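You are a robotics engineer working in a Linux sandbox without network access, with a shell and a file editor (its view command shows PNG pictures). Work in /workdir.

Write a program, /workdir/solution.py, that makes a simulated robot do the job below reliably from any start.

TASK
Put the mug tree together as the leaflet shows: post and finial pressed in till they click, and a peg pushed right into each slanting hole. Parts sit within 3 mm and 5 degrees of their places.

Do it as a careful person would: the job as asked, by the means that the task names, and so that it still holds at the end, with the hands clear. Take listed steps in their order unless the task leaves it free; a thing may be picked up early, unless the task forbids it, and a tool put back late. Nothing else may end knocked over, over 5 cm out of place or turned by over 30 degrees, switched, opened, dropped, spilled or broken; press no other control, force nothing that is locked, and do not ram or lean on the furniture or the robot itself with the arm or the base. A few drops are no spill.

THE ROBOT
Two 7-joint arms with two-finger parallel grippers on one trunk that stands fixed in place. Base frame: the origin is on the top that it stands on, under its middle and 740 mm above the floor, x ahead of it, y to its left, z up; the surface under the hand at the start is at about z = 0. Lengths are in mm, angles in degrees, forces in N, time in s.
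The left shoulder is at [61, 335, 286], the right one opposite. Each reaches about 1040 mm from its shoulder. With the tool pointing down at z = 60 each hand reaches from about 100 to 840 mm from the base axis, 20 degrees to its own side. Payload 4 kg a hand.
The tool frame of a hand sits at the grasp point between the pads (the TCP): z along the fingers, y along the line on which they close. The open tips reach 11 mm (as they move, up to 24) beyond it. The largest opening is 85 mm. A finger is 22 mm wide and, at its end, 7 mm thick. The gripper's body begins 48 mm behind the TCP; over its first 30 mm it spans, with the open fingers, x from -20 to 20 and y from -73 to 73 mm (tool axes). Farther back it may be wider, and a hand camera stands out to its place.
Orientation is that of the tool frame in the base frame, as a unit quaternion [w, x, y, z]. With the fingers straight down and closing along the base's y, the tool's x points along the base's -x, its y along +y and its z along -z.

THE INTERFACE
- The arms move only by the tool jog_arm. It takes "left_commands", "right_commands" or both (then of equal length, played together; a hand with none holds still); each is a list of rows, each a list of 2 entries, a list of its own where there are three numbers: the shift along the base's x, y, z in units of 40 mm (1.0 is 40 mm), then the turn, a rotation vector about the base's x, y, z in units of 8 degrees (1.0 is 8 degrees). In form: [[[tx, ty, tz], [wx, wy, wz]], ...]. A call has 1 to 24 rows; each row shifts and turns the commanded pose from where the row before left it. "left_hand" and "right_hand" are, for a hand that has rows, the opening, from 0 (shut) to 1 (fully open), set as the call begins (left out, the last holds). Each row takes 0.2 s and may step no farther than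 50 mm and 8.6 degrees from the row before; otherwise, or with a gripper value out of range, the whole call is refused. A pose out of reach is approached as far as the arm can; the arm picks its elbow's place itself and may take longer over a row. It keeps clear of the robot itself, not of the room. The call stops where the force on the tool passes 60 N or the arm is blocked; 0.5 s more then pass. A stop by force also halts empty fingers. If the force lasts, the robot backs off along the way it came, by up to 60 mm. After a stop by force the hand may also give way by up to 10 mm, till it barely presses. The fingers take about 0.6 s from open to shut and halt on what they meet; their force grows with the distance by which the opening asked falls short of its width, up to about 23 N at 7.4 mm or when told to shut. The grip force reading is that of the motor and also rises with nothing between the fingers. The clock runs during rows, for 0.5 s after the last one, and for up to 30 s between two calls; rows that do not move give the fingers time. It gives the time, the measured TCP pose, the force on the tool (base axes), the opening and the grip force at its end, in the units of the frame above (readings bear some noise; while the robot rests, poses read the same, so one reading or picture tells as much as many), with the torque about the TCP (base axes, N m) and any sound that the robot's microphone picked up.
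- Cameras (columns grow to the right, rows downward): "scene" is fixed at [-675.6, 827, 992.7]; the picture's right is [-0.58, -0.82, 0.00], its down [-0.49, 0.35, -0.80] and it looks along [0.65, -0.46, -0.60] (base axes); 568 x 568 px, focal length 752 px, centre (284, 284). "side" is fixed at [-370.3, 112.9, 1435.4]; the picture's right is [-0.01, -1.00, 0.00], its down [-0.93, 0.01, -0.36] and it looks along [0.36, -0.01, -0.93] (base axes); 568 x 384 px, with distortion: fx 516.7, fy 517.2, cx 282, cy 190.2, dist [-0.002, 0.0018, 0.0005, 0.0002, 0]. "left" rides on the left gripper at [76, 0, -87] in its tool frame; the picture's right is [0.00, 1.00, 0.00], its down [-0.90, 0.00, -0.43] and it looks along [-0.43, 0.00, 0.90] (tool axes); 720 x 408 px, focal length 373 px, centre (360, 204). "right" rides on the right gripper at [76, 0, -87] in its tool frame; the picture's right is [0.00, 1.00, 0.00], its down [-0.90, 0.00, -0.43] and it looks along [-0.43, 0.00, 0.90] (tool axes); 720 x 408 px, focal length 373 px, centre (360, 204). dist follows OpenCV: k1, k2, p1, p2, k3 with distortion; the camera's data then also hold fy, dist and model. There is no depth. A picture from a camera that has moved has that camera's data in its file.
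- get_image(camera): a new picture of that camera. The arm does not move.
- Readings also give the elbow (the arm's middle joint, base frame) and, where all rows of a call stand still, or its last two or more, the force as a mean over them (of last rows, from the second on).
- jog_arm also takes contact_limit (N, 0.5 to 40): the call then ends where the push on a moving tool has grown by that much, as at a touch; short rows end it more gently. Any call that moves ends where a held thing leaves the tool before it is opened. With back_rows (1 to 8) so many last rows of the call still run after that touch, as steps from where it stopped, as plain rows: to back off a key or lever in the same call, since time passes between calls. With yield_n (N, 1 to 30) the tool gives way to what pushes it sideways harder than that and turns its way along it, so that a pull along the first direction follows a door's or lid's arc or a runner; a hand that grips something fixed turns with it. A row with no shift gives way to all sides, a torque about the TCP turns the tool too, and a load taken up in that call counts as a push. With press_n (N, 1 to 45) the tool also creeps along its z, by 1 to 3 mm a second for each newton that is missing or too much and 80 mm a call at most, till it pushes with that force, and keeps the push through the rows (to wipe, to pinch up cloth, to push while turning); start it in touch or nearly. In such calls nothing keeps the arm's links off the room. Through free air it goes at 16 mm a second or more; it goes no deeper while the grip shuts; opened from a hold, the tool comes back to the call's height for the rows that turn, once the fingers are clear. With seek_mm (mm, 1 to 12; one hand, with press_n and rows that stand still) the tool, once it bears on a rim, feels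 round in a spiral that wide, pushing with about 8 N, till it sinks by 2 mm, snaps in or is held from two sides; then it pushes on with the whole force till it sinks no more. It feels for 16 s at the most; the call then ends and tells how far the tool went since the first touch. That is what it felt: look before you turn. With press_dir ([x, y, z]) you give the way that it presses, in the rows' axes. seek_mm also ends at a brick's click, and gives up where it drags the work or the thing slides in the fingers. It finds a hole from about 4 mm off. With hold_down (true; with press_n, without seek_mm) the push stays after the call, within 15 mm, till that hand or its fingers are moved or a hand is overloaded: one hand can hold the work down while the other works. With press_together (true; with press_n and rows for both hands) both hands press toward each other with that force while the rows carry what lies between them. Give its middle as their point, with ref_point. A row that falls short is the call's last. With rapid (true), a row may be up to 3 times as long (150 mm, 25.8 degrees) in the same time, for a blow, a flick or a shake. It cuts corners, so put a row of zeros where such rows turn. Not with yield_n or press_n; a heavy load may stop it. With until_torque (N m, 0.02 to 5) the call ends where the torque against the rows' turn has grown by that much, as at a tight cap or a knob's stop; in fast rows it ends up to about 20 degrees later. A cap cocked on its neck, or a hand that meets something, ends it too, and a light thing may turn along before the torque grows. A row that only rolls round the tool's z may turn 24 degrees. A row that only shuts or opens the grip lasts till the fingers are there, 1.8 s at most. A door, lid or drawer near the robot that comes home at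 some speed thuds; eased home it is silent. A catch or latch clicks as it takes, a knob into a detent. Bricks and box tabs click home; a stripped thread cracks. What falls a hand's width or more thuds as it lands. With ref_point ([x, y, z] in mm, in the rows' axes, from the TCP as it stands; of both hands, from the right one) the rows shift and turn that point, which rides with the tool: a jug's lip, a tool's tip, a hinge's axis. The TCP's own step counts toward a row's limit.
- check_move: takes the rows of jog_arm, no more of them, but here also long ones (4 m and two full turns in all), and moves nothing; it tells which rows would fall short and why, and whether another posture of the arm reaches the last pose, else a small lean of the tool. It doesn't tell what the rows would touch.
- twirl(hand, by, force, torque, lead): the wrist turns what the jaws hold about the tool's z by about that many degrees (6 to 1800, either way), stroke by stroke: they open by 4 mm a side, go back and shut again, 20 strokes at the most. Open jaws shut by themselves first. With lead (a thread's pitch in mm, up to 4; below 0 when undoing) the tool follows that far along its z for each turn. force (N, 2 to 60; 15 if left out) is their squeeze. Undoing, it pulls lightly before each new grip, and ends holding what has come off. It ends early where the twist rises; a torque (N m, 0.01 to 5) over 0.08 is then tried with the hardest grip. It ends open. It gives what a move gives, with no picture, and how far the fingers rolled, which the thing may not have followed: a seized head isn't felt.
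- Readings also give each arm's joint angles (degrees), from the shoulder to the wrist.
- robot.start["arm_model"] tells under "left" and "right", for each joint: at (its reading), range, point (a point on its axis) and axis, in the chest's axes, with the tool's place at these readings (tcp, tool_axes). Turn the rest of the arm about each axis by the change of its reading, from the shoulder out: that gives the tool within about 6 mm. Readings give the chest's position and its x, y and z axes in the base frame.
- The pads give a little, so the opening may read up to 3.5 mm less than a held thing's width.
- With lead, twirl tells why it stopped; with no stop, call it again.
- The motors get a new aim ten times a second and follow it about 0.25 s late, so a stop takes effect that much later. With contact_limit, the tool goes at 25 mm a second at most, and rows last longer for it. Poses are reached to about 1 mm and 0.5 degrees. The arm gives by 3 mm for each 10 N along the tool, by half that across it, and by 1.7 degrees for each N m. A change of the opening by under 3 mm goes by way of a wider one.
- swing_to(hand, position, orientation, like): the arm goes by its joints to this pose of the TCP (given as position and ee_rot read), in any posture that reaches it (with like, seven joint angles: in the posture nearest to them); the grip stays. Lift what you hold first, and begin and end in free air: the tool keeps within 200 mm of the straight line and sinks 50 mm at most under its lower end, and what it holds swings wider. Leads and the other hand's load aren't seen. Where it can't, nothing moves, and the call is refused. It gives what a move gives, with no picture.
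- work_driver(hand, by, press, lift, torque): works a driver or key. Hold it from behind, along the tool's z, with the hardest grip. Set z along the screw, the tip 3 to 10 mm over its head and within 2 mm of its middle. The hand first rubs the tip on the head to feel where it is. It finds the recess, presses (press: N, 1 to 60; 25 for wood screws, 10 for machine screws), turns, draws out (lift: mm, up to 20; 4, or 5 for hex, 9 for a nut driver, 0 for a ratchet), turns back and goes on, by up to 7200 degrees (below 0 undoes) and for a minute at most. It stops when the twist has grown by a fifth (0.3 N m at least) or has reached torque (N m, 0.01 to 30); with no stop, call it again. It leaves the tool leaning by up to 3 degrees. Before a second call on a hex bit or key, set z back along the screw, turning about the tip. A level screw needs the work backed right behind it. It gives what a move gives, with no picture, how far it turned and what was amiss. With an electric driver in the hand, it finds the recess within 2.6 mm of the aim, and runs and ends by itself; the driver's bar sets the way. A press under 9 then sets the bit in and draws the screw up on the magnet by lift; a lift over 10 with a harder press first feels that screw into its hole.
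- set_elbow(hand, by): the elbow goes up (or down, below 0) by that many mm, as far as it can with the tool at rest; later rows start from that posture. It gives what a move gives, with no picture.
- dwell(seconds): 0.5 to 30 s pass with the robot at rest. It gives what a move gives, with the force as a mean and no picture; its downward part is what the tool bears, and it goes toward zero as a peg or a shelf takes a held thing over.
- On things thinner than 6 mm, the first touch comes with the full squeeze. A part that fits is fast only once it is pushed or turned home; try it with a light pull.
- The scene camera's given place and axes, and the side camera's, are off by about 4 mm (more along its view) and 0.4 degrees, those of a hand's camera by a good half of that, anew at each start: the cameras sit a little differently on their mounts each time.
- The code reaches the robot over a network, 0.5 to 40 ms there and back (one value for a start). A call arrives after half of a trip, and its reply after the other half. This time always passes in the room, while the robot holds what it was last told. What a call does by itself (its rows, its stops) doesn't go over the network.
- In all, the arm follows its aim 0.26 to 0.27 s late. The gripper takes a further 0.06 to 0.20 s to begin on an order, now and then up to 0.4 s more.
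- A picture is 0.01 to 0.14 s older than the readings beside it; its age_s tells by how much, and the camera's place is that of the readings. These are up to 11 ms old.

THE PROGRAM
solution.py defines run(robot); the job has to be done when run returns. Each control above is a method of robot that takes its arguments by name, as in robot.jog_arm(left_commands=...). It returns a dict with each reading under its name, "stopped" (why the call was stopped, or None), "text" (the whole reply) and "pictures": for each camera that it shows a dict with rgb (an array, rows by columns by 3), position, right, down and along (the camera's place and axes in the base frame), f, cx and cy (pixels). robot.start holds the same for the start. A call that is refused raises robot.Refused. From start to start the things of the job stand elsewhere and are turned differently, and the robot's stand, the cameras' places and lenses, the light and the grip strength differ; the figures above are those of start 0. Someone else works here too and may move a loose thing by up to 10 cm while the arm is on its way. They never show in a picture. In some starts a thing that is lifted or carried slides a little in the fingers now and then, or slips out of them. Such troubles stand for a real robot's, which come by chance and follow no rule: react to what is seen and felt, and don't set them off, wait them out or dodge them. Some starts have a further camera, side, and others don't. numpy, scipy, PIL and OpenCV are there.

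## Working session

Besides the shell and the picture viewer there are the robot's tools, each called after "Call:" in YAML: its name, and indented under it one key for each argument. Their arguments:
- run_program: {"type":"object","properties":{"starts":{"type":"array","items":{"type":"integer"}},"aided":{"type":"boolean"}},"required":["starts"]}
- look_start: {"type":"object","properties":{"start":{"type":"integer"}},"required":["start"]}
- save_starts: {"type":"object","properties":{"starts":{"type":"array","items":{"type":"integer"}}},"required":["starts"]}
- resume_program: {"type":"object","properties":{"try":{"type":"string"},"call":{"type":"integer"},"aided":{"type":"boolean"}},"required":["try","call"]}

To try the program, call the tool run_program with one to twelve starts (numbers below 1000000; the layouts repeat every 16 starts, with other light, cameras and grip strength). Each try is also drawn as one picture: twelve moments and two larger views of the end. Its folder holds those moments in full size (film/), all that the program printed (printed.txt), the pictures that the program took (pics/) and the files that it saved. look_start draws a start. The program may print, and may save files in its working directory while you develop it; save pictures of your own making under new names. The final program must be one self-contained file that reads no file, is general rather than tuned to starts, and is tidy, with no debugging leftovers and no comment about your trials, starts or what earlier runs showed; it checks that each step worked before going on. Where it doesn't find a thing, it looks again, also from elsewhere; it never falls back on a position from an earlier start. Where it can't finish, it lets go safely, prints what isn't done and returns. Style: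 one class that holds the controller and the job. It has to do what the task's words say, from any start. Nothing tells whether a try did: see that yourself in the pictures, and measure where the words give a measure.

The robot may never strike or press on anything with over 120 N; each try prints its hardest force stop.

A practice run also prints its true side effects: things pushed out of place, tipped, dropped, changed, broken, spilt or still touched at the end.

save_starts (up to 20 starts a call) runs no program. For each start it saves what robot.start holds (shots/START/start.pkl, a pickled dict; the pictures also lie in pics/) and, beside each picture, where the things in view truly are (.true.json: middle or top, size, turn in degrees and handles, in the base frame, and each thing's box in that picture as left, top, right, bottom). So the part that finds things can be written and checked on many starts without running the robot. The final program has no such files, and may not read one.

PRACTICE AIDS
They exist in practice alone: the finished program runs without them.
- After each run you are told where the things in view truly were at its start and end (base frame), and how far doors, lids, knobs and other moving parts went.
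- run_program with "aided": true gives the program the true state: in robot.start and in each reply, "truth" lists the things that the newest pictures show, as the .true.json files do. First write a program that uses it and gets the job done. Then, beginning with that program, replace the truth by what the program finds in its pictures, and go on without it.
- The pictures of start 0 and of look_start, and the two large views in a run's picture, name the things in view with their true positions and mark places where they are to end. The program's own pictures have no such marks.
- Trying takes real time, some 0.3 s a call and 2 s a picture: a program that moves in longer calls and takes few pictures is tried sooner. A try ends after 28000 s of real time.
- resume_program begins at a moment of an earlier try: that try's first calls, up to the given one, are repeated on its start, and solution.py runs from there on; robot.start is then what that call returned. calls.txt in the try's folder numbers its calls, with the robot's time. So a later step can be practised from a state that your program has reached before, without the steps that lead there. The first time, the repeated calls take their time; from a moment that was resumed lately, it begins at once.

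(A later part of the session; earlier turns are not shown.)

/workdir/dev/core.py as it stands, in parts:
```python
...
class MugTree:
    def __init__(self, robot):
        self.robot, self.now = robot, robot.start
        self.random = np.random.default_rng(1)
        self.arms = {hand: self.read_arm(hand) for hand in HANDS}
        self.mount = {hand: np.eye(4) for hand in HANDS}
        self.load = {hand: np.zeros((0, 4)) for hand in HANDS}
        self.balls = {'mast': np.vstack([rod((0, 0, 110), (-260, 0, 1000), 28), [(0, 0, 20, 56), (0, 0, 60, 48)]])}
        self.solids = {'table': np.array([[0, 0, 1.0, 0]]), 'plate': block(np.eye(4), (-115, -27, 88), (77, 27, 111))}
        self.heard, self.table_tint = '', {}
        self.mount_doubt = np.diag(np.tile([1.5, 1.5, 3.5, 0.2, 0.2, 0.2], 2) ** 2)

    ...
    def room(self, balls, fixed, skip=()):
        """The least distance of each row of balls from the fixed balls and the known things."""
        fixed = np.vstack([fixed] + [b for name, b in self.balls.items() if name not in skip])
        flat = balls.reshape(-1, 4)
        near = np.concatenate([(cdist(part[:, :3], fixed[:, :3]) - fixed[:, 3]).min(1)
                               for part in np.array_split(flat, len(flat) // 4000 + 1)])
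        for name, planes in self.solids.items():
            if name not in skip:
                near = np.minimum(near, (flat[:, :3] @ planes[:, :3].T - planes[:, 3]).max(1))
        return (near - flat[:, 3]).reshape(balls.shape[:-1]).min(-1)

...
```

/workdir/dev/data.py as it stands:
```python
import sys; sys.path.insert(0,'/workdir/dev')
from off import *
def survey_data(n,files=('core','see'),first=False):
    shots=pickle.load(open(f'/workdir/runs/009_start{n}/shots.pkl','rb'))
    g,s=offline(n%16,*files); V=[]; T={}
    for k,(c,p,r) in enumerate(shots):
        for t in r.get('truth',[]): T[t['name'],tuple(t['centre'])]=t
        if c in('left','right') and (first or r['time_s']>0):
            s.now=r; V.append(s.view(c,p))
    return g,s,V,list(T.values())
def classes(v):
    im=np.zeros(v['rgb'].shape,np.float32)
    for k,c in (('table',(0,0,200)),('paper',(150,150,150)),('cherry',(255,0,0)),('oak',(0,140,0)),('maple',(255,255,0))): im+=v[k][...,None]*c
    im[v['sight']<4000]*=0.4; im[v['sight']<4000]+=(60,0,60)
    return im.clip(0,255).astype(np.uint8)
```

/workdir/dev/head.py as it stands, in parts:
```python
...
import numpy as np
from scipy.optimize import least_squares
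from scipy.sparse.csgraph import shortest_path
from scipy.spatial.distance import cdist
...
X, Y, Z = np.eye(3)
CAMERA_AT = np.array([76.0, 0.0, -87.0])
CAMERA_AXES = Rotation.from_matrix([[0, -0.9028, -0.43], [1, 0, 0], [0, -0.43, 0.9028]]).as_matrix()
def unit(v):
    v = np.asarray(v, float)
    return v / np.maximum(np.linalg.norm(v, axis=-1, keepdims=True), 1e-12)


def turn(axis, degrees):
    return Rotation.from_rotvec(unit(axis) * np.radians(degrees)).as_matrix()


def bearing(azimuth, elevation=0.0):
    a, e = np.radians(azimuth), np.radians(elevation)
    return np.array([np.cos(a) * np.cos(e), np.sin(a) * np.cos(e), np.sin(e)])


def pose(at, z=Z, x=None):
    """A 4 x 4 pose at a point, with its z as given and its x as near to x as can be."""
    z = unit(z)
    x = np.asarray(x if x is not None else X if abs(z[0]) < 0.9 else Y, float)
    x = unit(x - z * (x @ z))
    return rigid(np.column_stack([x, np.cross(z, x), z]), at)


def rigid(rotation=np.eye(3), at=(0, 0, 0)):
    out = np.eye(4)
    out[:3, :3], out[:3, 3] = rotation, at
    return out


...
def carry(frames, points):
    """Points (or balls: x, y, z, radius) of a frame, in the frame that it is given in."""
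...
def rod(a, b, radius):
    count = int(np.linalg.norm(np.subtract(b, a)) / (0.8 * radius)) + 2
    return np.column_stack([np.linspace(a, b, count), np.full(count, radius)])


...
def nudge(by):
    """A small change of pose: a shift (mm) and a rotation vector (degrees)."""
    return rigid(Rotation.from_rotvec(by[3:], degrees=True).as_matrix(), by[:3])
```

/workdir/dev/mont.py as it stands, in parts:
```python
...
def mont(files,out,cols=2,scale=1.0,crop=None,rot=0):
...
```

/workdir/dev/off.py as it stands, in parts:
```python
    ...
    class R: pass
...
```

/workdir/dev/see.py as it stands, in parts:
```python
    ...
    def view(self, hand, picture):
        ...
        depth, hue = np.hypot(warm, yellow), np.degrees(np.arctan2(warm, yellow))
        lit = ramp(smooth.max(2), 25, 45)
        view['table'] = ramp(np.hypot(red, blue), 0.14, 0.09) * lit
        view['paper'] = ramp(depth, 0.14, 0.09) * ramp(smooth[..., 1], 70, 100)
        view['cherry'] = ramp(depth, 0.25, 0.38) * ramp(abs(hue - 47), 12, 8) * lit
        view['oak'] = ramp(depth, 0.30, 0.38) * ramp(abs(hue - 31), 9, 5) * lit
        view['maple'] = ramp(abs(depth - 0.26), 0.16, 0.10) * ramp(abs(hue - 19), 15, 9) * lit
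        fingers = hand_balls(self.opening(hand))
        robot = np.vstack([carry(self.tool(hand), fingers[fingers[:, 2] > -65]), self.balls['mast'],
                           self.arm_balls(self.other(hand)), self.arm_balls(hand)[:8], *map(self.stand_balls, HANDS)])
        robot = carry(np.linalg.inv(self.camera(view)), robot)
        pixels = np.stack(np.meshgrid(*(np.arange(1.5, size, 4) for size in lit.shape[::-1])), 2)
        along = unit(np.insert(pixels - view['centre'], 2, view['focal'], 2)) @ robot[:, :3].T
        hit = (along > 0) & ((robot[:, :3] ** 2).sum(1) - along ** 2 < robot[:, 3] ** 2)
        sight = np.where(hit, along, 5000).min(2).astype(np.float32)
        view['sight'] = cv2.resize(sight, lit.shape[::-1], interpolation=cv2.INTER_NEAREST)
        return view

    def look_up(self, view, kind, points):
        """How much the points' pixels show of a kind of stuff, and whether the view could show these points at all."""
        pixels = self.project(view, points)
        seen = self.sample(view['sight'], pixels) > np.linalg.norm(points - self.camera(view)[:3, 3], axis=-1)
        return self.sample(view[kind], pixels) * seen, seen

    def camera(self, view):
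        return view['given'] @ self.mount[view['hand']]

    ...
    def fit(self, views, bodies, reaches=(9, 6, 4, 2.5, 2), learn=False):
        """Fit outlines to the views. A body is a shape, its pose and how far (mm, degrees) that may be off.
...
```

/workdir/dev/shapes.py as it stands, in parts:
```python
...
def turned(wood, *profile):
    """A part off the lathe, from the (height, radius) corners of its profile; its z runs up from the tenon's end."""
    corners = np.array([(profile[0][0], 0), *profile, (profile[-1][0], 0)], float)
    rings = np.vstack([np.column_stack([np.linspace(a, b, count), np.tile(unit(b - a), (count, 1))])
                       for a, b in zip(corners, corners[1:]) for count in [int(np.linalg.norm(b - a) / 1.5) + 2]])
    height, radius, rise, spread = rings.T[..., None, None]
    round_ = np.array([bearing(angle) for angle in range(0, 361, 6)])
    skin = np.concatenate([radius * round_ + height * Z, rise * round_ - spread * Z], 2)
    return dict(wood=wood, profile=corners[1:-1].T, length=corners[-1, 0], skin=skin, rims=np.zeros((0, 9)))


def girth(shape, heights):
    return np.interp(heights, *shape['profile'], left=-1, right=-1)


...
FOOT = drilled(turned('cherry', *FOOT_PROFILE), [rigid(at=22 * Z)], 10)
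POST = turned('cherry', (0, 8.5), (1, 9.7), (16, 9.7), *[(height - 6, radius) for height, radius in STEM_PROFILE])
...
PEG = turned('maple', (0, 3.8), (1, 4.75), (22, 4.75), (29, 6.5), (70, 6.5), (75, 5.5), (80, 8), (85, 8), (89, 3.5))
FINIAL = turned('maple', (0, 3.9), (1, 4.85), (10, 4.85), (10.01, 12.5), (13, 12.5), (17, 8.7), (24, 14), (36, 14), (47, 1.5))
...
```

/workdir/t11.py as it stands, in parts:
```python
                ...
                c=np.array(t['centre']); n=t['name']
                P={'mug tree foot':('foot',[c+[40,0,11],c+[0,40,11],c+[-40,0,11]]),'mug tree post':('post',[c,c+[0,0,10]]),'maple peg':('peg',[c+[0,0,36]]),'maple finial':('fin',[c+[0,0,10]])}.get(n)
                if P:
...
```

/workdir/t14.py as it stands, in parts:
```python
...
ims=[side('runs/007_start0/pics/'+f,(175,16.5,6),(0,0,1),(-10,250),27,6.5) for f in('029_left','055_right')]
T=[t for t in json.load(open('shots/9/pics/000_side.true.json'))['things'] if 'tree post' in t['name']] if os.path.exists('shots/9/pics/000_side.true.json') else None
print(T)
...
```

View /workdir/v/m.png

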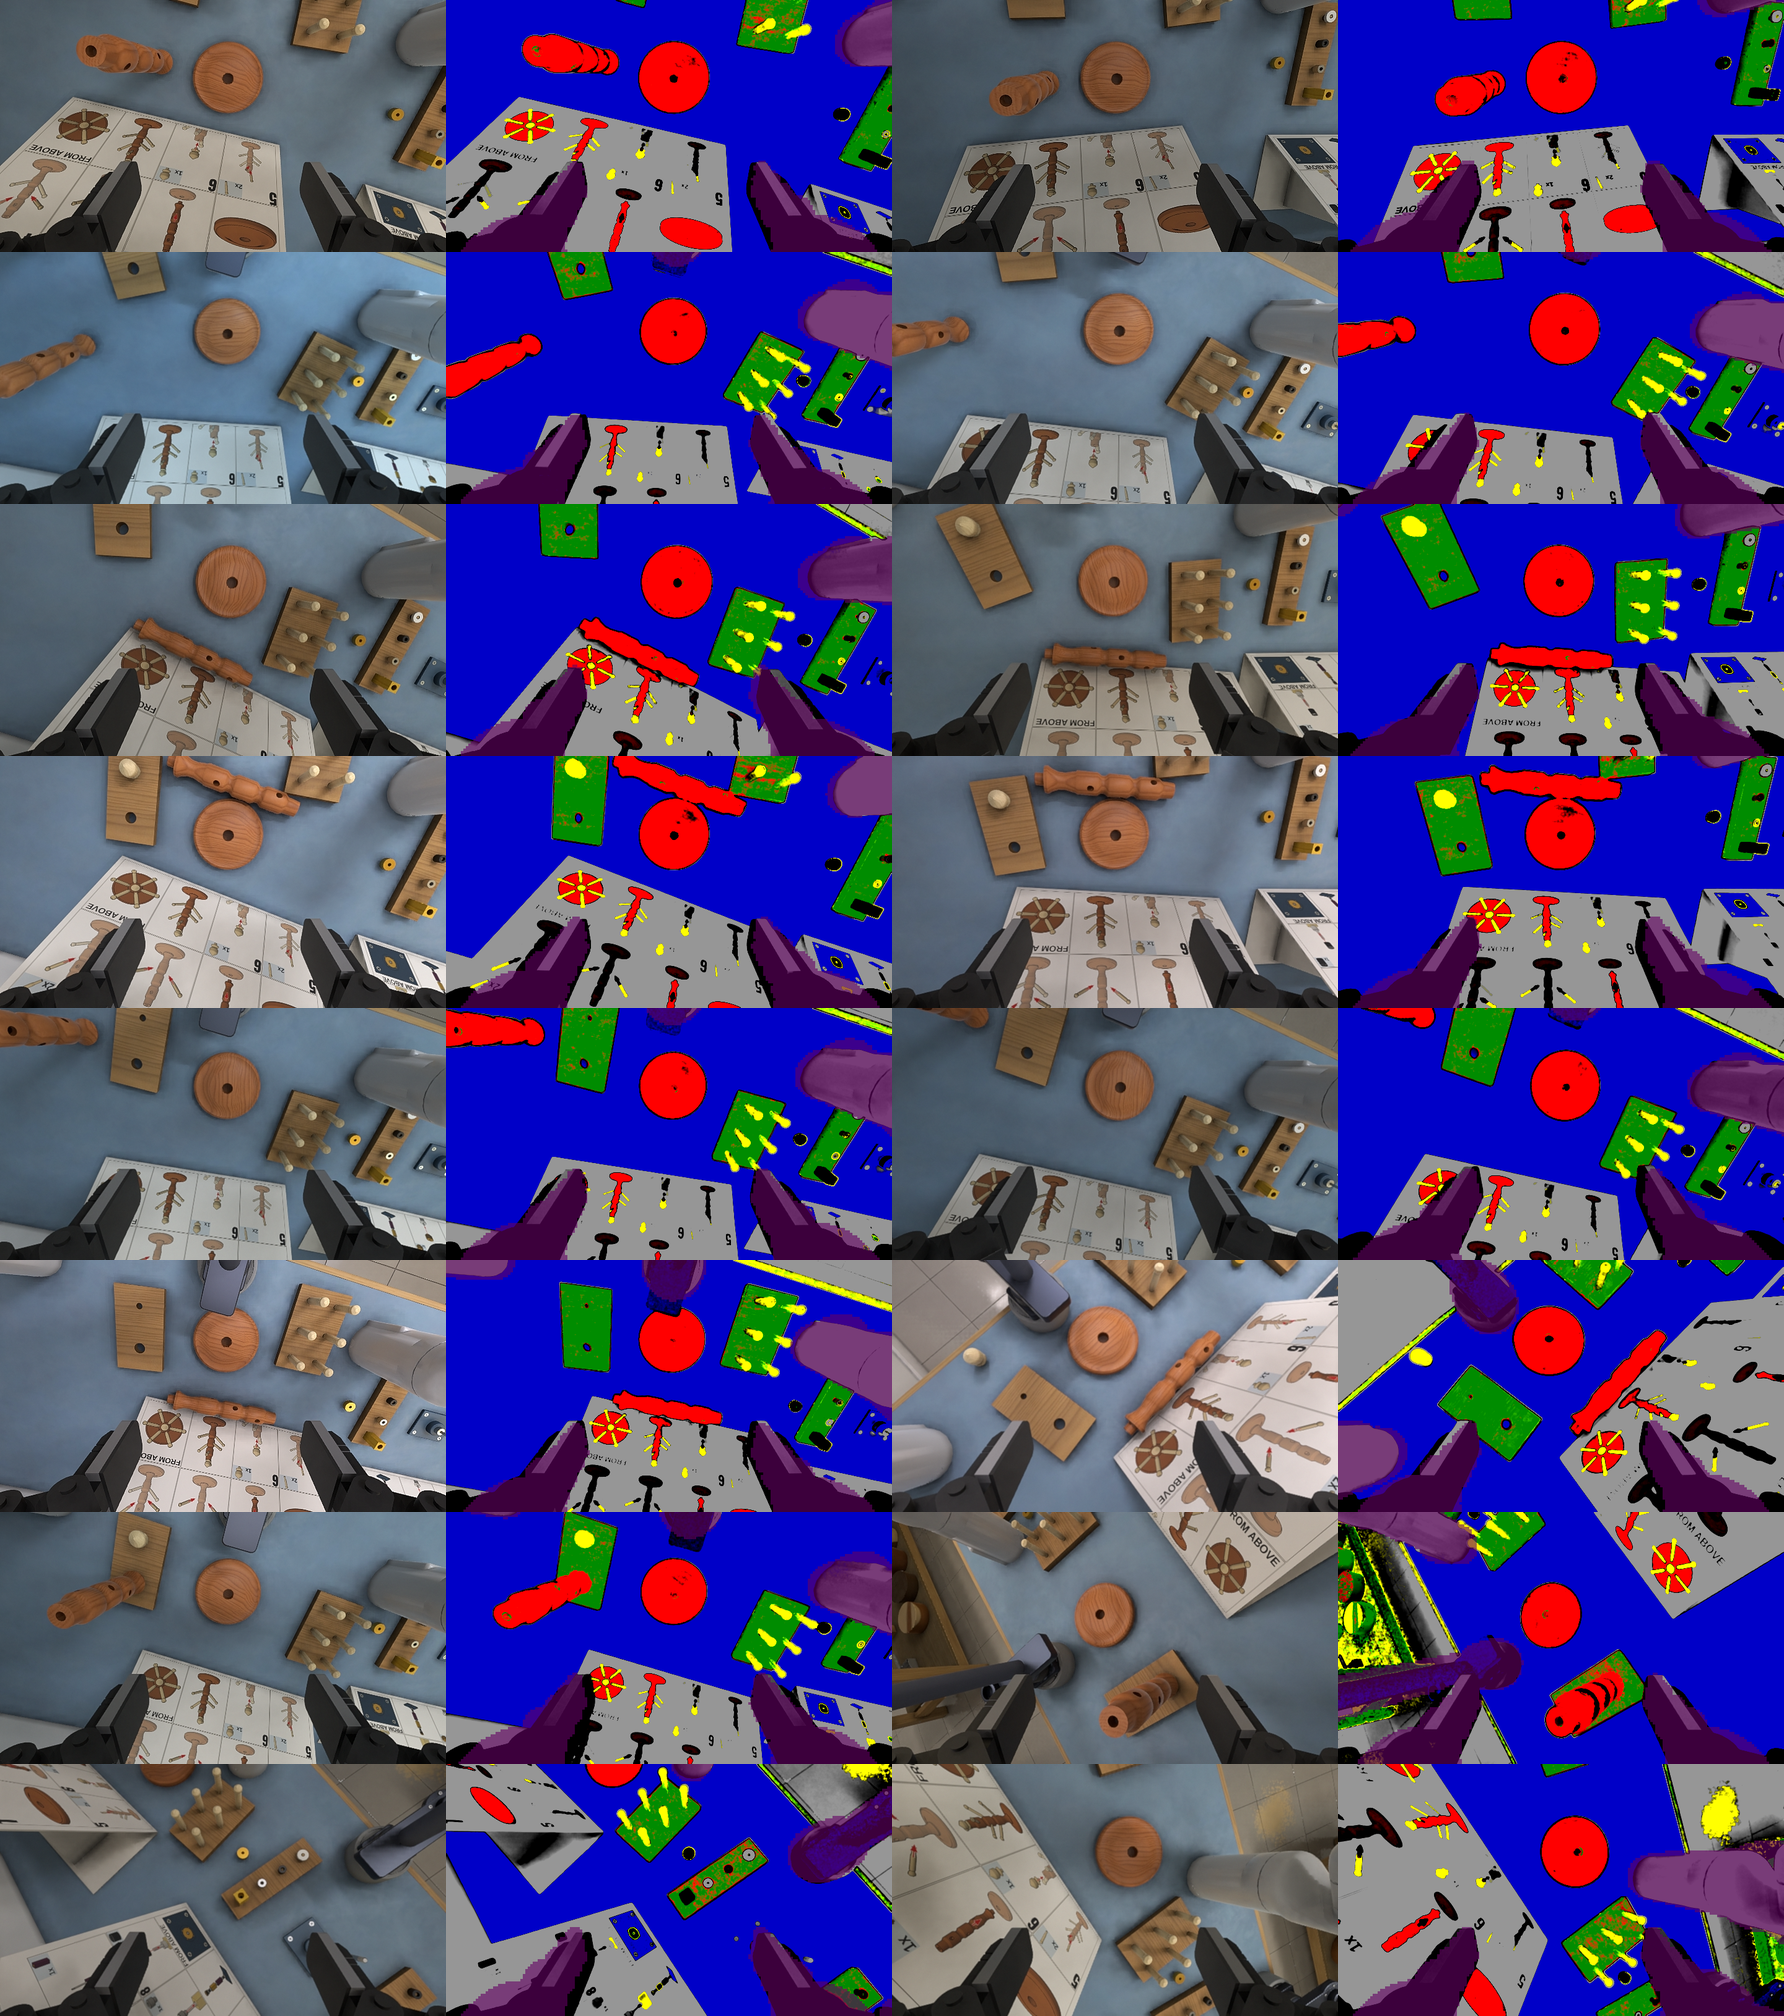

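```bash
cd /workdir && cat > dev/find.py <<'E'

    # ---------------------------------------------------------------- finding things

    def match(self, views, shape, frames):
        """For each of many poses: how much more of the shape's wood shows inside its outline than around it."""
        heights = np.linspace(0.04, 0.96, 12) * shape['length']
        radii, axes = girth(shape, heights)[:, None], frames[:, None, :3, 2]
        spine = frames[:, None, :3, 3] + heights[:, None] * axes
        ends = frames[:, None, :3, 3] + np.repeat([-5, shape['length'] + 5], 3)[:, None] * axes
        sums = np.zeros((2, 2, len(frames)))
        for view in views:
            side = unit(np.cross(axes, spine - self.camera(view)[:3, 3]))
            inside = np.hstack([spine + way * radii * side for way in (-0.65, 0.65)])
            around = np.hstack([spine + way * (1.15 * radii + 3) * side for way in (-1, 1)] + [ends])
            sums += [np.sum(self.look_up(view, shape['wood'], points), 2) for points in (inside, around)]
        return sums[0, 0] / np.maximum(sums[0, 1], 12) - sums[1, 0] / np.maximum(sums[1, 1], 1)

    def agreement(self, views, kind, points):
        """The share of the views that show this stuff at the points; it takes two views to count in full."""
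        total, count = np.sum([self.look_up(view, kind, points) for view in views], 0)
        return total / np.maximum(count, 2.5)

    def find_foot(self, views):
        cells = CELLS[::1, ::1] + 12 * Z
        cherry = self.agreement(views, 'cherry', cells)
        disc = np.hypot(*np.mgrid[-16:17, -16:17]) * CELL
        score = cv2.filter2D(cherry, -1, (disc < 60) / (disc < 60).sum() - 0.5 * (abs(disc - 75) < 5) / (abs(disc - 75) < 5).sum())
        if score.max() < 0.45:
            return None
        return rigid(at=CELLS.reshape(-1, 3)[score.argmax()])

    def find(self, views, shape, most):
        """Poses of loose parts of a shape, standing or lying, that no known thing accounts for."""
        middle, thick = shape['length'] / 2, shape['profile'][1].max()
        rests = [(middle + rise, [np.eye(4)]) for rise in (0, 8)]
        rests += [(thick - 1 + rise, [pose((0, 0, 0), bearing(a)) for a in range(0, 360, 6)]) for rise in (0, 10, 20)]
        cells = cv2.resize(CELLS, None, fx=2, fy=2).reshape(-1, 3)
        frames, scores = [], []
        for height, turns in rests:
            seeds = cells + height * Z
            for view in views:
                seeds = seeds
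            seeds = seeds[self.agreement(views, shape['wood'], seeds) > 0.6]
            seeds = seeds[self.room(np.insert(seeds, 3, 0, 1)[:, None], np.zeros((0, 4)), ('relief',)) > 2] if len(seeds) else seeds
            for turned_ in turns:
                frames.append(np.tile(turned_ @ rigid(at=-middle * Z), (len(seeds), 1, 1)))
                frames[-1][:, :3, 3] += seeds
        frames = np.vstack(frames)
        self.nframes = len(frames)
        scores = np.concatenate([self.match(views, shape, part) for part in np.array_split(frames, len(frames) // 5000 + 1)]) if len(frames) else np.zeros(0)
        found = []
        while len(found) < most and len(frames) and scores.max() > 0.3:
            best = frames[scores.argmax()]
            found.append((best, scores.max()))
            centres = carry(frames, [middle * Z])[:, 0]
            keep = cdist(centres, carry(best, np.linspace(0, 2 * middle, 30)[:, None] * Z)).min(1) > thick + 6
            frames, scores = frames[keep], scores[keep]
        return found
E
cat >> dev/head.py <<'E'
E
python3 - <<'E'
t=open('/workdir/dev/head.py').read()
t=t.replace("CAMERA_AT =","CELL = 5.0\nCELLS = np.stack(np.meshgrid(np.arange(-100, 750, CELL), np.arange(-1150, 1150, CELL), 0, indexing='ij'), 3)[:, :, 0]\nCAMERA_AT =",1)
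open('/workdir/dev/head.py','w').write(t)
E
cat > t18.py <<'E'
import sys; sys.path.insert(0,'dev')
from data import *
for n in map(int,sys.argv[1:]):
    g,s,V,T=survey_data(n,('core','see','find')); globals().update({k:v for k,v in g.items() if not k.startswith('__')})
    def err(name,F,L):
        c=carry(F,[0,0,L/2]); t=min([t for t in T if name in t['name']],key=lambda t:np.linalg.norm(c-t['centre'])); return c-t['centre'],t['tilt'],round(np.degrees(np.arccos(F[2,2])))
    t=time.time(); F=s.find_foot(V[:2]); print(n,'foot',err('foot',F,22),time.time()-t)
    (F,),sh=s.fit(V,[(FOOT,F,(5,5,.05,.05,.05,.05))],learn=True); print('  fit',err('foot',F,22),sh,s.dbg['state'][:12],time.time()-t)
    s.balls['foot']=np.array([(*(F[:3,3]+r*bearing(a)+11*Z),13) for r in (15,35,55) for a in range(0,360,15)])
    for name,sh,m in (('tree post',POST,2),('finial',FINIAL,2),('maple peg',PEG,7)):
        t=time.time(); R=s.find(V,sh,m); print(' ',name,s.nframes,time.time()-t)
        for F,sc in R:
            (F2,),share=s.fit(V,[(sh,F,(4,4,3,3,3,1))])
            print('    ',round(sc,2),err(name,F,sh['length']),share,err(name,F2,sh['length']))
E
python3 t18.py 17 19 21
```

```text
17 foot (array([-3.,  2.,  0.]), 0, 0) 0.03734183311462402
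  fit (array([ 0.41,  0.53, -0.02]), 0, 0) [0.91] [ 0.77  0.52 -1.39  0.13  0.03 -0.28 -0.53 -0.07  1.26  0.1   0.05  0.23] 0.31308603286743164
  tree post 320812 49.7302405834198
     0.61 (array([-2.75,  0.75,  0.  ]), 0, 0) [0.8] (array([ 0.62, -0.01,  1.03]), 0, 0)
  finial 53120 13.47592306137085
     0.65 (array([-3.25, -4.25,  1.  ]), 0, 90) [0.46] (array([-4.24, -2.87, -0.9 ]), 0, 79)
     0.42 (array([-15.75,  -9.25, -19.  ]), 0, 90) [0.45] (array([-10.66,  -6.38, -11.66]), 0, 98)
  maple peg 57555 12.491202116012573
     0.73 (array([1.25, 0.25, 7.5 ]), 0, 0) [0.73] (array([ 0.56,  0.5 , -0.72]), 0, 0)
     0.63 (array([ 0.25, -0.75,  7.5 ]), 0, 0) [0.67] (array([ 0.06,  0.11, -0.27]), 0, 1)
     0.62 (array([-0.75,  1.75,  7.5 ]), 0, 0) [0.72] (array([-0.06,  0.41, -0.06]), 0, 0)
     0.61 (array([ 0.25, -0.25,  7.5 ]), 0, 0) [0.68] (array([ 0.32,  0.85, -0.49]), 0, 0)
     0.5 (array([-1.75,  1.25,  7.5 ]), 0, 0) [0.62] (array([-0.07,  0.56,  0.34]), 0, 0)
     0.48 (array([-41.75, 171.25, -38.  ]), 0, 90) [0.73] (array([-44.45, 173.59, -45.08]), 0, 87)
     0.48 (array([-0.75,  1.25,  7.5 ]), 0, 0) [0.57] (array([ 0.5 , -0.51,  0.49]), 0, 1)
19 foot (array([-2., -1.,  0.]), 0, 0) 0.030779600143432617
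  fit (array([-0.32,  1.13, -0.02]), 0, 0) [0.94] [-0.71  0.78  5.83  0.07 -0.13 -0.15  1.38  1.14 -3.02  0.    0.31  0.16] 0.30213189125061035
  tree post 495584 78.84835076332092
     0.88 (array([ 1.25, -0.75,  1.  ]), 91, 90) [0.86] (array([-0.24,  1.12,  0.83]), 91, 91)
  finial 32233 8.105056047439575
     0.66 (array([0.75, 2.75, 1.  ]), 0, 90) [0.57] (array([1.7 , 5.13, 6.76]), 0, 97)
     0.48 (array([ -4.25, -14.75, -19.  ]), 0, 90) [0.52] (array([-1.42, -5.84, -4.82]), 0, 81)
  maple peg 30398 6.647299289703369
     0.67 (array([-0.25,  0.25,  7.5 ]), 0, 0) [0.69] (array([-0.45,  0.84, -0.49]), 0, 0)
     0.66 (array([-0.25,  1.25,  7.5 ]), 0, 0) [0.67] (array([-0.15,  1.25, -0.43]), 0, 0)
     0.63 (array([-0.25,  2.25,  7.5 ]), 0, 0) [0.66] (array([-0.03,  1.82, -0.16]), 0, 1)
     0.6 (array([-0.25,  3.25,  7.5 ]), 0, 0) [0.68] (array([-0.49,  1.53, -0.13]), 0, 0)
     0.52 (array([-0.25,  2.25,  7.5 ]), 0, 0) [0.54] (array([-0.68,  0.94, -0.1 ]), 0, 0)
     0.46 (array([0.75, 2.25, 7.5 ]), 0, 0) [0.55] (array([-0.2 ,  1.49,  0.06]), 0, 0)
     0.36 (array([ -55.25, -365.25,   -0.5 ]), 0, 0) [0.14] (array([ -54.71, -367.19,    0.44]), 0, 1)
21 foot (array([ 5., -2.,  0.]), 0, 0) 0.03278017044067383
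  fit (array([ 0.7 , -0.27, -0.02]), 0, 0) [0.92] [ 0.44  0.21 -3.92  0.09 -0.19 -0.06  1.78 -0.66 -3.7  -0.04  0.18 -0.11] 0.3184690475463867
  tree post 525458 70.80598783493042
     0.87 (array([-0.25,  0.75,  1.  ]), 91, 90) [0.89] (array([1.04, 0.17, 0.09]), 91, 91)
     0.3 (array([34.75, 30.75, 11.  ]), 91, 90) [0.15] (array([33.66, 29.32, -2.2 ]), 91, 84)
  finial 79357 16.241392135620117
     0.68 (array([-0.25,  0.75,  1.  ]), 0, 90) [0.61] (array([1.55, 4.1 , 8.46]), 0, 108)
     0.54 (array([ -5.25, -11.75, -19.  ]), 0, 90) [0.55] (array([-3.33, -7.23, -7.89]), 0, 77)
  maple peg 90215 17.652434587478638
     0.62 (array([-0.25,  0.75,  7.5 ]), 0, 0) [0.72] (array([ 0.88, -0.22,  0.01]), 0, 1)
     0.51 (array([-0.25,  0.25,  7.5 ]), 0, 0) [0.56] (array([ 0.77,  0.16, -0.35]), 0, 0)
     0.49 (array([ 1.25, -0.25,  7.5 ]), 0, 0) [0.63] (array([ 0.65, -0.12,  0.11]), 0, 0)
     0.49 (array([-14.75, 707.25, -28.  ]), 0, 90) [0.52] (array([-13.3 , 708.39, -27.7 ]), 0, 91)
     0.49 (array([0.25, 2.25, 7.5 ]), 0, 0) [0.64] (array([ 0.17,  0.83, -0.19]), 0, 1)
     0.48 (array([-40.75, 190.75, -38.  ]), 0, 90) [0.55] (array([-40.66, 188.13, -43.25]), 0, 93)
     0.44 (array([-94.75, 745.25, -38.  ]), 0, 90) [0.83] (array([-90.81, 747.67, -38.02]), 0, 93)
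```

```bash
cd /workdir && python3 - <<'E'
t=open('/workdir/dev/head.py').read()
t=t.replace("from scipy.optimize import least_squares\n","from scipy import ndimage\n")
t=t.replace('''    return rigid(Rotation.from_rotvec(by[3:], degrees=True).as_matrix(), by[:3])
''','''    out = np.tile(np.eye(4), by.shape[:-1] + (1, 1))
    out[..., :3, :3], out[..., :3, 3] = Rotation.from_rotvec(by[..., 3:], degrees=True).as_matrix(), by[..., :3]
    return out
''').replace('"""A small change of pose: a shift','"""Small changes of pose, each a shift')
open('/workdir/dev/head.py','w').write(t)
t=open('/workdir/dev/shapes.py').read()
t=t.replace("""    return dict(wood=wood, profile=corners[1:-1].T, length=corners[-1, 0], skin=skin, rims=np.zeros((0, 9)))
""","""    shape = dict(wood=wood, profile=corners[1:-1].T, length=corners[-1, 0], skin=skin, rims=np.zeros((0, 9)))
    heights = np.arange(4, shape['length'] - 3, max(4, shape['length'] / 30))
    radii = np.minimum(girth(shape, heights), np.minimum(heights, shape['length'] - heights) + 3).clip(0, 22)
    shape['balls'] = np.column_stack([heights[:, None] * Z, radii])
    if corners[1, 1] > 22:
        shape['balls'] = np.vstack([shape['balls'], *([(*(r * bearing(a) + 11 * Z), 12) for a in range(0, 360, 12)] for r in (35, 55))])
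    return shape
""")
open('/workdir/dev/shapes.py','w').write(t)
t=open('/workdir/dev/core.py').read()
t=t.replace("""        return (near - flat[:, 3]).reshape""","""        if self.relief is not None:
            above = np.maximum(flat[:, 2] - LEAFLET_HEIGHT - 2 * CELL, 0)
            cells = (flat[:, :3] - above[:, None] * Z - CELLS[0, 0]) / CELL
            near = np.minimum(near, np.hypot(ndimage.map_coordinates(self.relief, cells.T, order=1, mode='nearest'), above))
        return (near - flat[:, 3]).reshape""")
t=t.replace("self.heard, self.table_tint = '', {}","self.heard, self.table_tint, self.relief = '', {}, None")
open('/workdir/dev/core.py','w').write(t)
t=open('/workdir/dev/see.py').read()
t=t.replace("self.balls['mast'],\n","self.balls['mast'], rod((-90, 0, 100), (58, 0, 100), 32),\n")
open('/workdir/dev/see.py','w').write(t)
E
sed -i 's/^BARREL, SLANT, TOP = .*/LEAFLET_HEIGHT, LEAFLET_LEAN = 270.0, 27.0\n&/' dev/shapes.py
cat > dev/find.py <<'E'

    # ---------------------------------------------------------------- finding things

    def match(self, views, shape, frames):
        """For each of many poses: how much more of the shape's wood shows inside its outline than around it."""
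        heights = np.linspace(0.04, 0.96, 12) * shape['length']
        radii, axes = girth(shape, heights)[:, None], frames[:, None, :3, 2]
        spine = frames[:, None, :3, 3] + heights[:, None] * axes
        ends = frames[:, None, :3, 3] + np.repeat([-5, shape['length'] + 5], 3)[:, None] * axes
        sums = np.zeros((2, 2, len(frames)))
        for view in views:
            side = unit(np.cross(axes, spine - self.camera(view)[:3, 3]))
            inside = np.hstack([spine + way * radii * side for way in (-0.65, 0.65)])
            around = np.hstack([spine + way * (1.15 * radii + 3) * side for way in (-1, 1)] + [ends])
            sums += [np.sum(self.look_up(view, shape['wood'], points), 2) for points in (inside, around)]
        return sums[0, 0] / np.maximum(sums[0, 1], 14) - sums[1, 0] / np.maximum(sums[1, 1], 1)

    def search(self, views, shape, frame, spread, tries=200):
        """The pose that matches best within a spread (mm, degrees) about a pose's middle, and how well."""
        middle = rigid(at=shape['length'] / 2 * Z)
        for scale in (1, 0.5, 0.25):
            changes = self.random.normal(0, scale, (tries, 6)) * spread * np.minimum(np.arange(tries), 1)[:, None]
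            frames = frame @ middle @ nudge(changes) @ np.linalg.inv(middle)
            scores = self.match(views, shape, frames)
            frame = frames[scores.argmax()]
        return frame, scores.max()

    def agreement(self, views, kind, height):
        """For each cell of the map, the share of the views that show this stuff at that height over it."""
        total, count = np.sum([self.look_up(view, kind, CELLS + height * Z) for view in views], 0)
        return total / np.maximum(count, 2)

    def find_foot(self, views):
        radius = np.hypot(*np.mgrid[-16:17, -16:17]) * CELL
        disc, ring = radius < 60, abs(radius - 75) < 5
        score = cv2.filter2D(self.agreement(views, 'cherry', 12), -1, disc / disc.sum() - 0.5 * ring / ring.sum())
        return rigid(at=CELLS.reshape(-1, 3)[score.argmax()]) if score.max() > 0.5 else None

    def chart(self, views):
        """Map the walls; gives the heights of what stands on the table, and where it is clear of the leaflets."""
        def shown(kind, height):
            return np.any([self.look_up(view, kind, CELLS + height * Z)[0] > 0.7 for view in views], 0)

        def patches(mask, least):
            labels = ndimage.label(ndimage.binary_opening(mask))[0]
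            return (np.bincount(labels.ravel())[labels] * CELL ** 2 > least) & (labels > 0)

        bare = shown('table', 0)
        xs, ys = (np.percentile(values, (0.1, 99.9)) for values in CELLS[patches(bare, 20000), :2].T)
        x, y = CELLS[..., 0], CELLS[..., 1]
        table = (x > xs[0] + 10) & (y > ys[0] + 10) & (y < ys[1] - 10)
        self.solids.update(front=np.array([[-1.0, 0, 0, -xs[1]]]), left=np.array([[0, -1.0, 0, -ys[1]]]),
                           right=np.array([[0, 1.0, 0, ys[0]]]))
        paper = shown('paper', 0) & ~bare & table & (x > xs[0] + 150) & (x < xs[1] - 20)
        behind = np.cumsum(np.cumsum(patches(paper, 8000), 0) > 0, 0) * CELL
        heights = np.full(x.shape, 80.0)
        for height in (60, 40, 20, 0):
            heights[shown('table', height) | shown('paper', height) | (shown('oak', height) & (height > 0))] = height
        wedge = np.minimum((behind - CELL / 2) / np.tan(np.radians(LEAFLET_LEAN)), LEAFLET_HEIGHT)
        return np.where(behind > 0, wedge, ndimage.grey_opening(heights * table, 2)), table & (behind == 0)

    def candidates(self, views, shape, ground):
        """Likely poses of parts of a shape that stand or lie on this ground, each with how well it fits."""
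        length, thick = shape['length'], shape['profile'][1].max()
        for height, standing in ((0.8 * length, True), (thick, False), (thick + 15, False)):
            labels, count = ndimage.label((self.agreement(views, shape['wood'], height) > 0.6) & ground, np.ones((3, 3)))
            for points in (CELLS[labels == label + 1] for label in range(count)):
                centre = points.mean(0)
                if standing:
                    guesses, spread, doubt = [rigid(at=centre + 3 * Z)], (3, 3, 0, 0, 0, 0), (4, 4, 4, 1, 1, 0.1)
                elif len(points) * CELL ** 2 > 0.4 * length * thick:
                    along = np.linalg.svd(points - centre, full_matrices=False)[2][0]
                    guesses = [pose(centre + height * Z - way * length / 2, way, Z) for way in (along, -along)]
                    spread, doubt = (1, 3, length / 12, 6, 1, 0), (3, 4, 6, 5, 4, 0.1)
                else:
                    continue
                for guess in guesses:
                    frame, score = self.search(views, shape, guess, spread, 60)
                    if score > 0.25:
                        (frame,), (share,) = self.fit(views, [(shape, frame, doubt)], (5, 3, 2))
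                        yield share + score / 2 + 0.1 * standing, frame
E
cat > t18.py <<'E'
import sys; sys.path.insert(0,'dev')
from data import *
ims=[]
for n in map(int,sys.argv[1:]):
    g,s,V,T=survey_data(n,('core','see','find')); globals().update({k:v for k,v in g.items() if not k.startswith('__')})
    def err(name,F,L):
        c=carry(F,[0,0,L/2]); t=min([t for t in T if name in t['name']],key=lambda t:np.linalg.norm(c-t['centre'])); return c-t['centre'],t['tilt'],round(np.degrees(np.arccos(F[2,2])))
    t=time.time(); F=s.find_foot(V[:2]); 
    (F,),sh=s.fit(V,[(FOOT,F,(5,5,.05,.05,.05,.05))],learn=True); print(n,'foot',err('foot',F,22),sh,time.time()-t)
    H,ground=s.chart(V); print('  chart',time.time()-t,[s.solids[k][0,3] for k in('front','left','right')])
    im=cv2.applyColorMap((H*3).clip(0,255).astype(np.uint8),cv2.COLORMAP_VIRIDIS)[...,::-1].copy(); im[H>85]=(H[H>85,None]*0.9).astype(np.uint8)
    for l in T:
        if l['name']=='leaflet':
            P=carry(rigid(turn(Z,l['yaw']+90),np.array(l['centre'])*[1,1,0]),[(-96.5,y,0) for y in range(-210,211,10)]); ij=((P-CELLS[0,0])/5).round().astype(int); im[ij[:,0],ij[:,1]]=(255,0,0)
    ims.append(im[::-1,::-1][10:,40:])
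    ground&=np.linalg.norm(CELLS-F[:3,3],axis=2)>69
    for name,sh,m in (('tree post',POST,2),('finial',FINIAL,2),('maple peg',PEG,7)):
        t=time.time(); R=sorted(s.candidates(V,sh,ground),key=lambda r:-r[0]); print(' ',name,len(R),time.time()-t)
        for sc,F in R[:m+1]: print('    ',round(sc,2),*err(name,F,sh['length']))
mont(ims,'v/m.png',2,2)
E
python3 t18.py 17 18 19 21 22 25 30 47
```

```text
17 foot (array([ 0.41,  0.53, -0.02]), 0, 0) [0.91] 0.29537057876586914
  chart 2.562880039215088 [np.float64(-645.0), np.float64(-935.0), np.float64(-530.0)]
  tree post 1 1.0005242824554443
     1.19 [ 0.59 -0.04  1.48] 0 0
  finial 7 2.7164995670318604
     1.27 [ 0.02 -0.33 -0.43] 0 0
     0.79 [-0.57  0.7   1.06] 0 97
     0.73 [-5.23 -3.2   0.89] 0 85
  maple peg 7 2.698995351791382
     1.19 [ 0.55  0.48 -0.85] 0 0
     1.17 [-0.06  0.45 -0.15] 0 0
     1.09 [-0.06  0.67 -0.69] 0 1
     1.08 [ 0.08  0.14 -0.36] 0 1
     0.98 [-0.13  0.59  0.15] 0 0
     0.9 [ 0.26 -0.37  0.25] 0 1
     0.42 [  17.01 -233.11    0.65] 0 0
18 foot (array([-0.51,  1.07, -0.02]), 0, 0) [0.94] 0.4212076663970947
  chart 3.0165469646453857 [np.float64(-645.0), np.float64(-935.0), np.float64(-530.0)]
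  tree post 1 0.9754552841186523
     1.27 [-0.39  0.03  1.5 ] 0 0
  finial 6 2.4316413402557373
     1.38 [-1.39  0.48 -0.28] 0 2
     0.89 [-0.78  5.31  5.37] 0 99
     0.85 [-2.75 -3.03 -2.6 ] 0 78
  maple peg 7 2.723522663116455
     1.25 [-1.    0.7  -0.82] 0 0
     1.22 [-0.52  0.76 -0.83] 0 0
     1.21 [-0.54  1.59 -0.76] 0 0
     1.11 [-0.96  1.06 -0.77] 0 0
     0.94 [-0.71  1.08 -0.56] 0 1
     0.93 [-0.81  1.51 -0.64] 0 1
     0.38 [-115.23 -408.72   -2.18] 0 1
19 foot (array([-0.32,  1.13, -0.02]), 0, 0) [0.94] 0.33478450775146484
  chart 2.725776433944702 [np.float64(-645.0), np.float64(-930.0), np.float64(-530.0)]
  tree post 4 2.880502939224243
     1.32 [-0.26  1.14  0.88] 91 91
     1.28 [-0.34  1.38  1.74] 91 91
     0.84 [-0.11  1.94  0.78] 91 92
  finial 5 2.5995354652404785
     1.33 [0.02 0.18 0.49] 0 2
     0.86 [1.14 3.84 4.36] 0 96
     0.83 [-1.04 -5.79 -4.19] 0 81
  maple peg 6 3.167668104171753
     1.11 [-0.42  0.89 -0.54] 0 0
     1.08 [-0.49  1.55 -0.23] 0 0
     1.08 [-0.14  1.27 -0.44] 0 0
     1.04 [ 0.02  1.87 -0.23] 0 1
     0.89 [-0.17  1.59  0.1 ] 0 0
     0.88 [-0.66  0.94 -0.25] 0 0
21 foot (array([ 0.7 , -0.27, -0.02]), 0, 0) [0.92] 0.48798704147338867
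  chart 3.607961893081665 [np.float64(-645.0), np.float64(-1135.0), np.float64(-530.0)]
  tree post 4 3.1097326278686523
     1.33 [1.05 0.18 0.15] 91 91
     1.25 [1.33 0.01 1.38] 91 91
     0.8 [1.18 0.68 0.53] 91 91
  finial 11 5.1480395793914795
     1.33 [ 0.63 -1.04 -0.17] 0 1
     0.87 [-2.64 -7.03 -6.16] 0 77
     0.84 [2.83 3.42 5.81] 0 95
  maple peg 7 3.8286566734313965
     1.12 [ 0.91 -0.2  -0.17] 0 1
     0.99 [ 0.65 -0.05 -0.01] 0 0
     0.97 [ 0.2   0.78 -0.39] 0 1
     0.95 [ 0.83 -0.78  0.02] 0 0
     0.88 [ 0.66  0.34 -0.5 ] 0 0
     0.86 [ 1.19 -0.58  0.21] 0 0
     0.49 [  78.73 -276.29   -1.08] 0 2
22 foot (array([ 0.62, -0.08, -0.02]), 0, 0) [0.93] 0.41518068313598633
  chart 3.37756085395813 [np.float64(-650.0), np.float64(-935.0), np.float64(-530.0)]
  tree post 1 1.233020544052124
     1.0 [0.09 1.95 1.99] 0 1
  finial 5 2.7567965984344482
     1.4 [-0.09  0.    0.21] 0 1
     0.95 [0.95 5.06 6.8 ] 0 96
     0.84 [-0.19  1.1   3.05] 0 86
  maple peg 9 3.3840713500976562
     1.21 [ 0.7   0.15 -0.83] 0 0
     1.18 [ 0.62  0.5  -0.81] 0 0
     1.13 [ 0.22  0.58 -0.74] 0 0
     1.1 [ 0.54  0.67 -0.64] 0 0
     0.96 [ 0.57  0.52 -0.28] 0 0
     0.94 [ 0.51  0.39 -0.76] 0 0
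     0.29 [-170.13 -460.41  -42.65] 0 89
     0.29 [-172.05 -451.64  -19.49] 0 85
25 foot (array([-0.95,  0.34, -0.03]), 0, 0) [0.9] 0.33815526962280273
  chart 2.7364628314971924 [np.float64(-645.0), np.float64(-990.0), np.float64(-530.0)]
  tree post 4 2.362882614135742
     1.33 [-1.06  0.68 -0.18] 91 91
     1.28 [-1.13  0.88  1.21] 91 91
     0.82 [-1.15  0.6   0.76] 91 92
  finial 5 2.0467641353607178
     1.41 [-1.66 -0.43 -0.4 ] 0 1
     0.85 [2.34 3.37 6.41] 0 91
     0.85 [-6.62 -4.51 -6.05] 0 84
  maple peg 9 3.2231509685516357
     1.03 [-1.25  1.24 -0.08] 0 0
     1.0 [-1.79  0.96 -0.36] 0 0
     1.0 [-1.67  0.5   0.85] 0 0
     0.99 [-1.45  1.63 -0.51] 0 0
     0.95 [-1.63  1.39 -0.32] 0 0
     0.93 [-2.    0.49  0.03] 0 0
     0.26 [ -33.89 -321.76  -23.18] 0 92
     0.24 [ -32.19 -317.77  -20.91] 0 94
30 foot (array([-0.42,  0.11, -0.02]), 0, 0) [0.93] 0.391970157623291
  chart 2.8693604469299316 [np.float64(-595.0), np.float64(-950.0), np.float64(-530.0)]
  tree post 1 1.4346623420715332
     1.18 [-0.7   0.3   0.68] 0 0
  finial 5 2.8771438598632812
     1.23 [-0.97 -0.06  0.62] 0 1
     0.78 [-2.74 -5.22 -3.38] 0 79
     0.76 [0.42 4.7  6.74] 0 102
  maple peg 7 3.22796893119812
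     1.24 [ 0.2   1.13 -0.75] 0 0
     1.21 [-0.82  1.09 -0.76] 0 0
     1.2 [-0.88  1.68 -0.7 ] 0 0
     1.08 [ 0.4   0.91 -0.86] 0 1
     1.01 [-0.66  1.12 -1.01] 0 0
     0.89 [-0.58  1.34 -0.75] 0 1
     0.44 [ -28.83 -367.99   -3.26] 0 2Traceback (most recent call last):
  File "/workdir/t18.py", line 9, in <module>
    (F,),sh=s.fit(V,[(FOOT,F,(5,5,.05,.05,.05,.05))],learn=True); print(n,'foot',err('foot',F,22),sh,time.time()-t)
            ~~~~~^^^^^^^^^^^^^^^^^^^^^^^^^^^^^^^^^^^^^^^^^^^^^^^
  File "src", line 541, in fit
ValueError: matmul: Input operand 0 does not have enough dimensions (has 0, gufunc core with signature (n?,k),(k,m?)->(n?,m?) requires 1)
```

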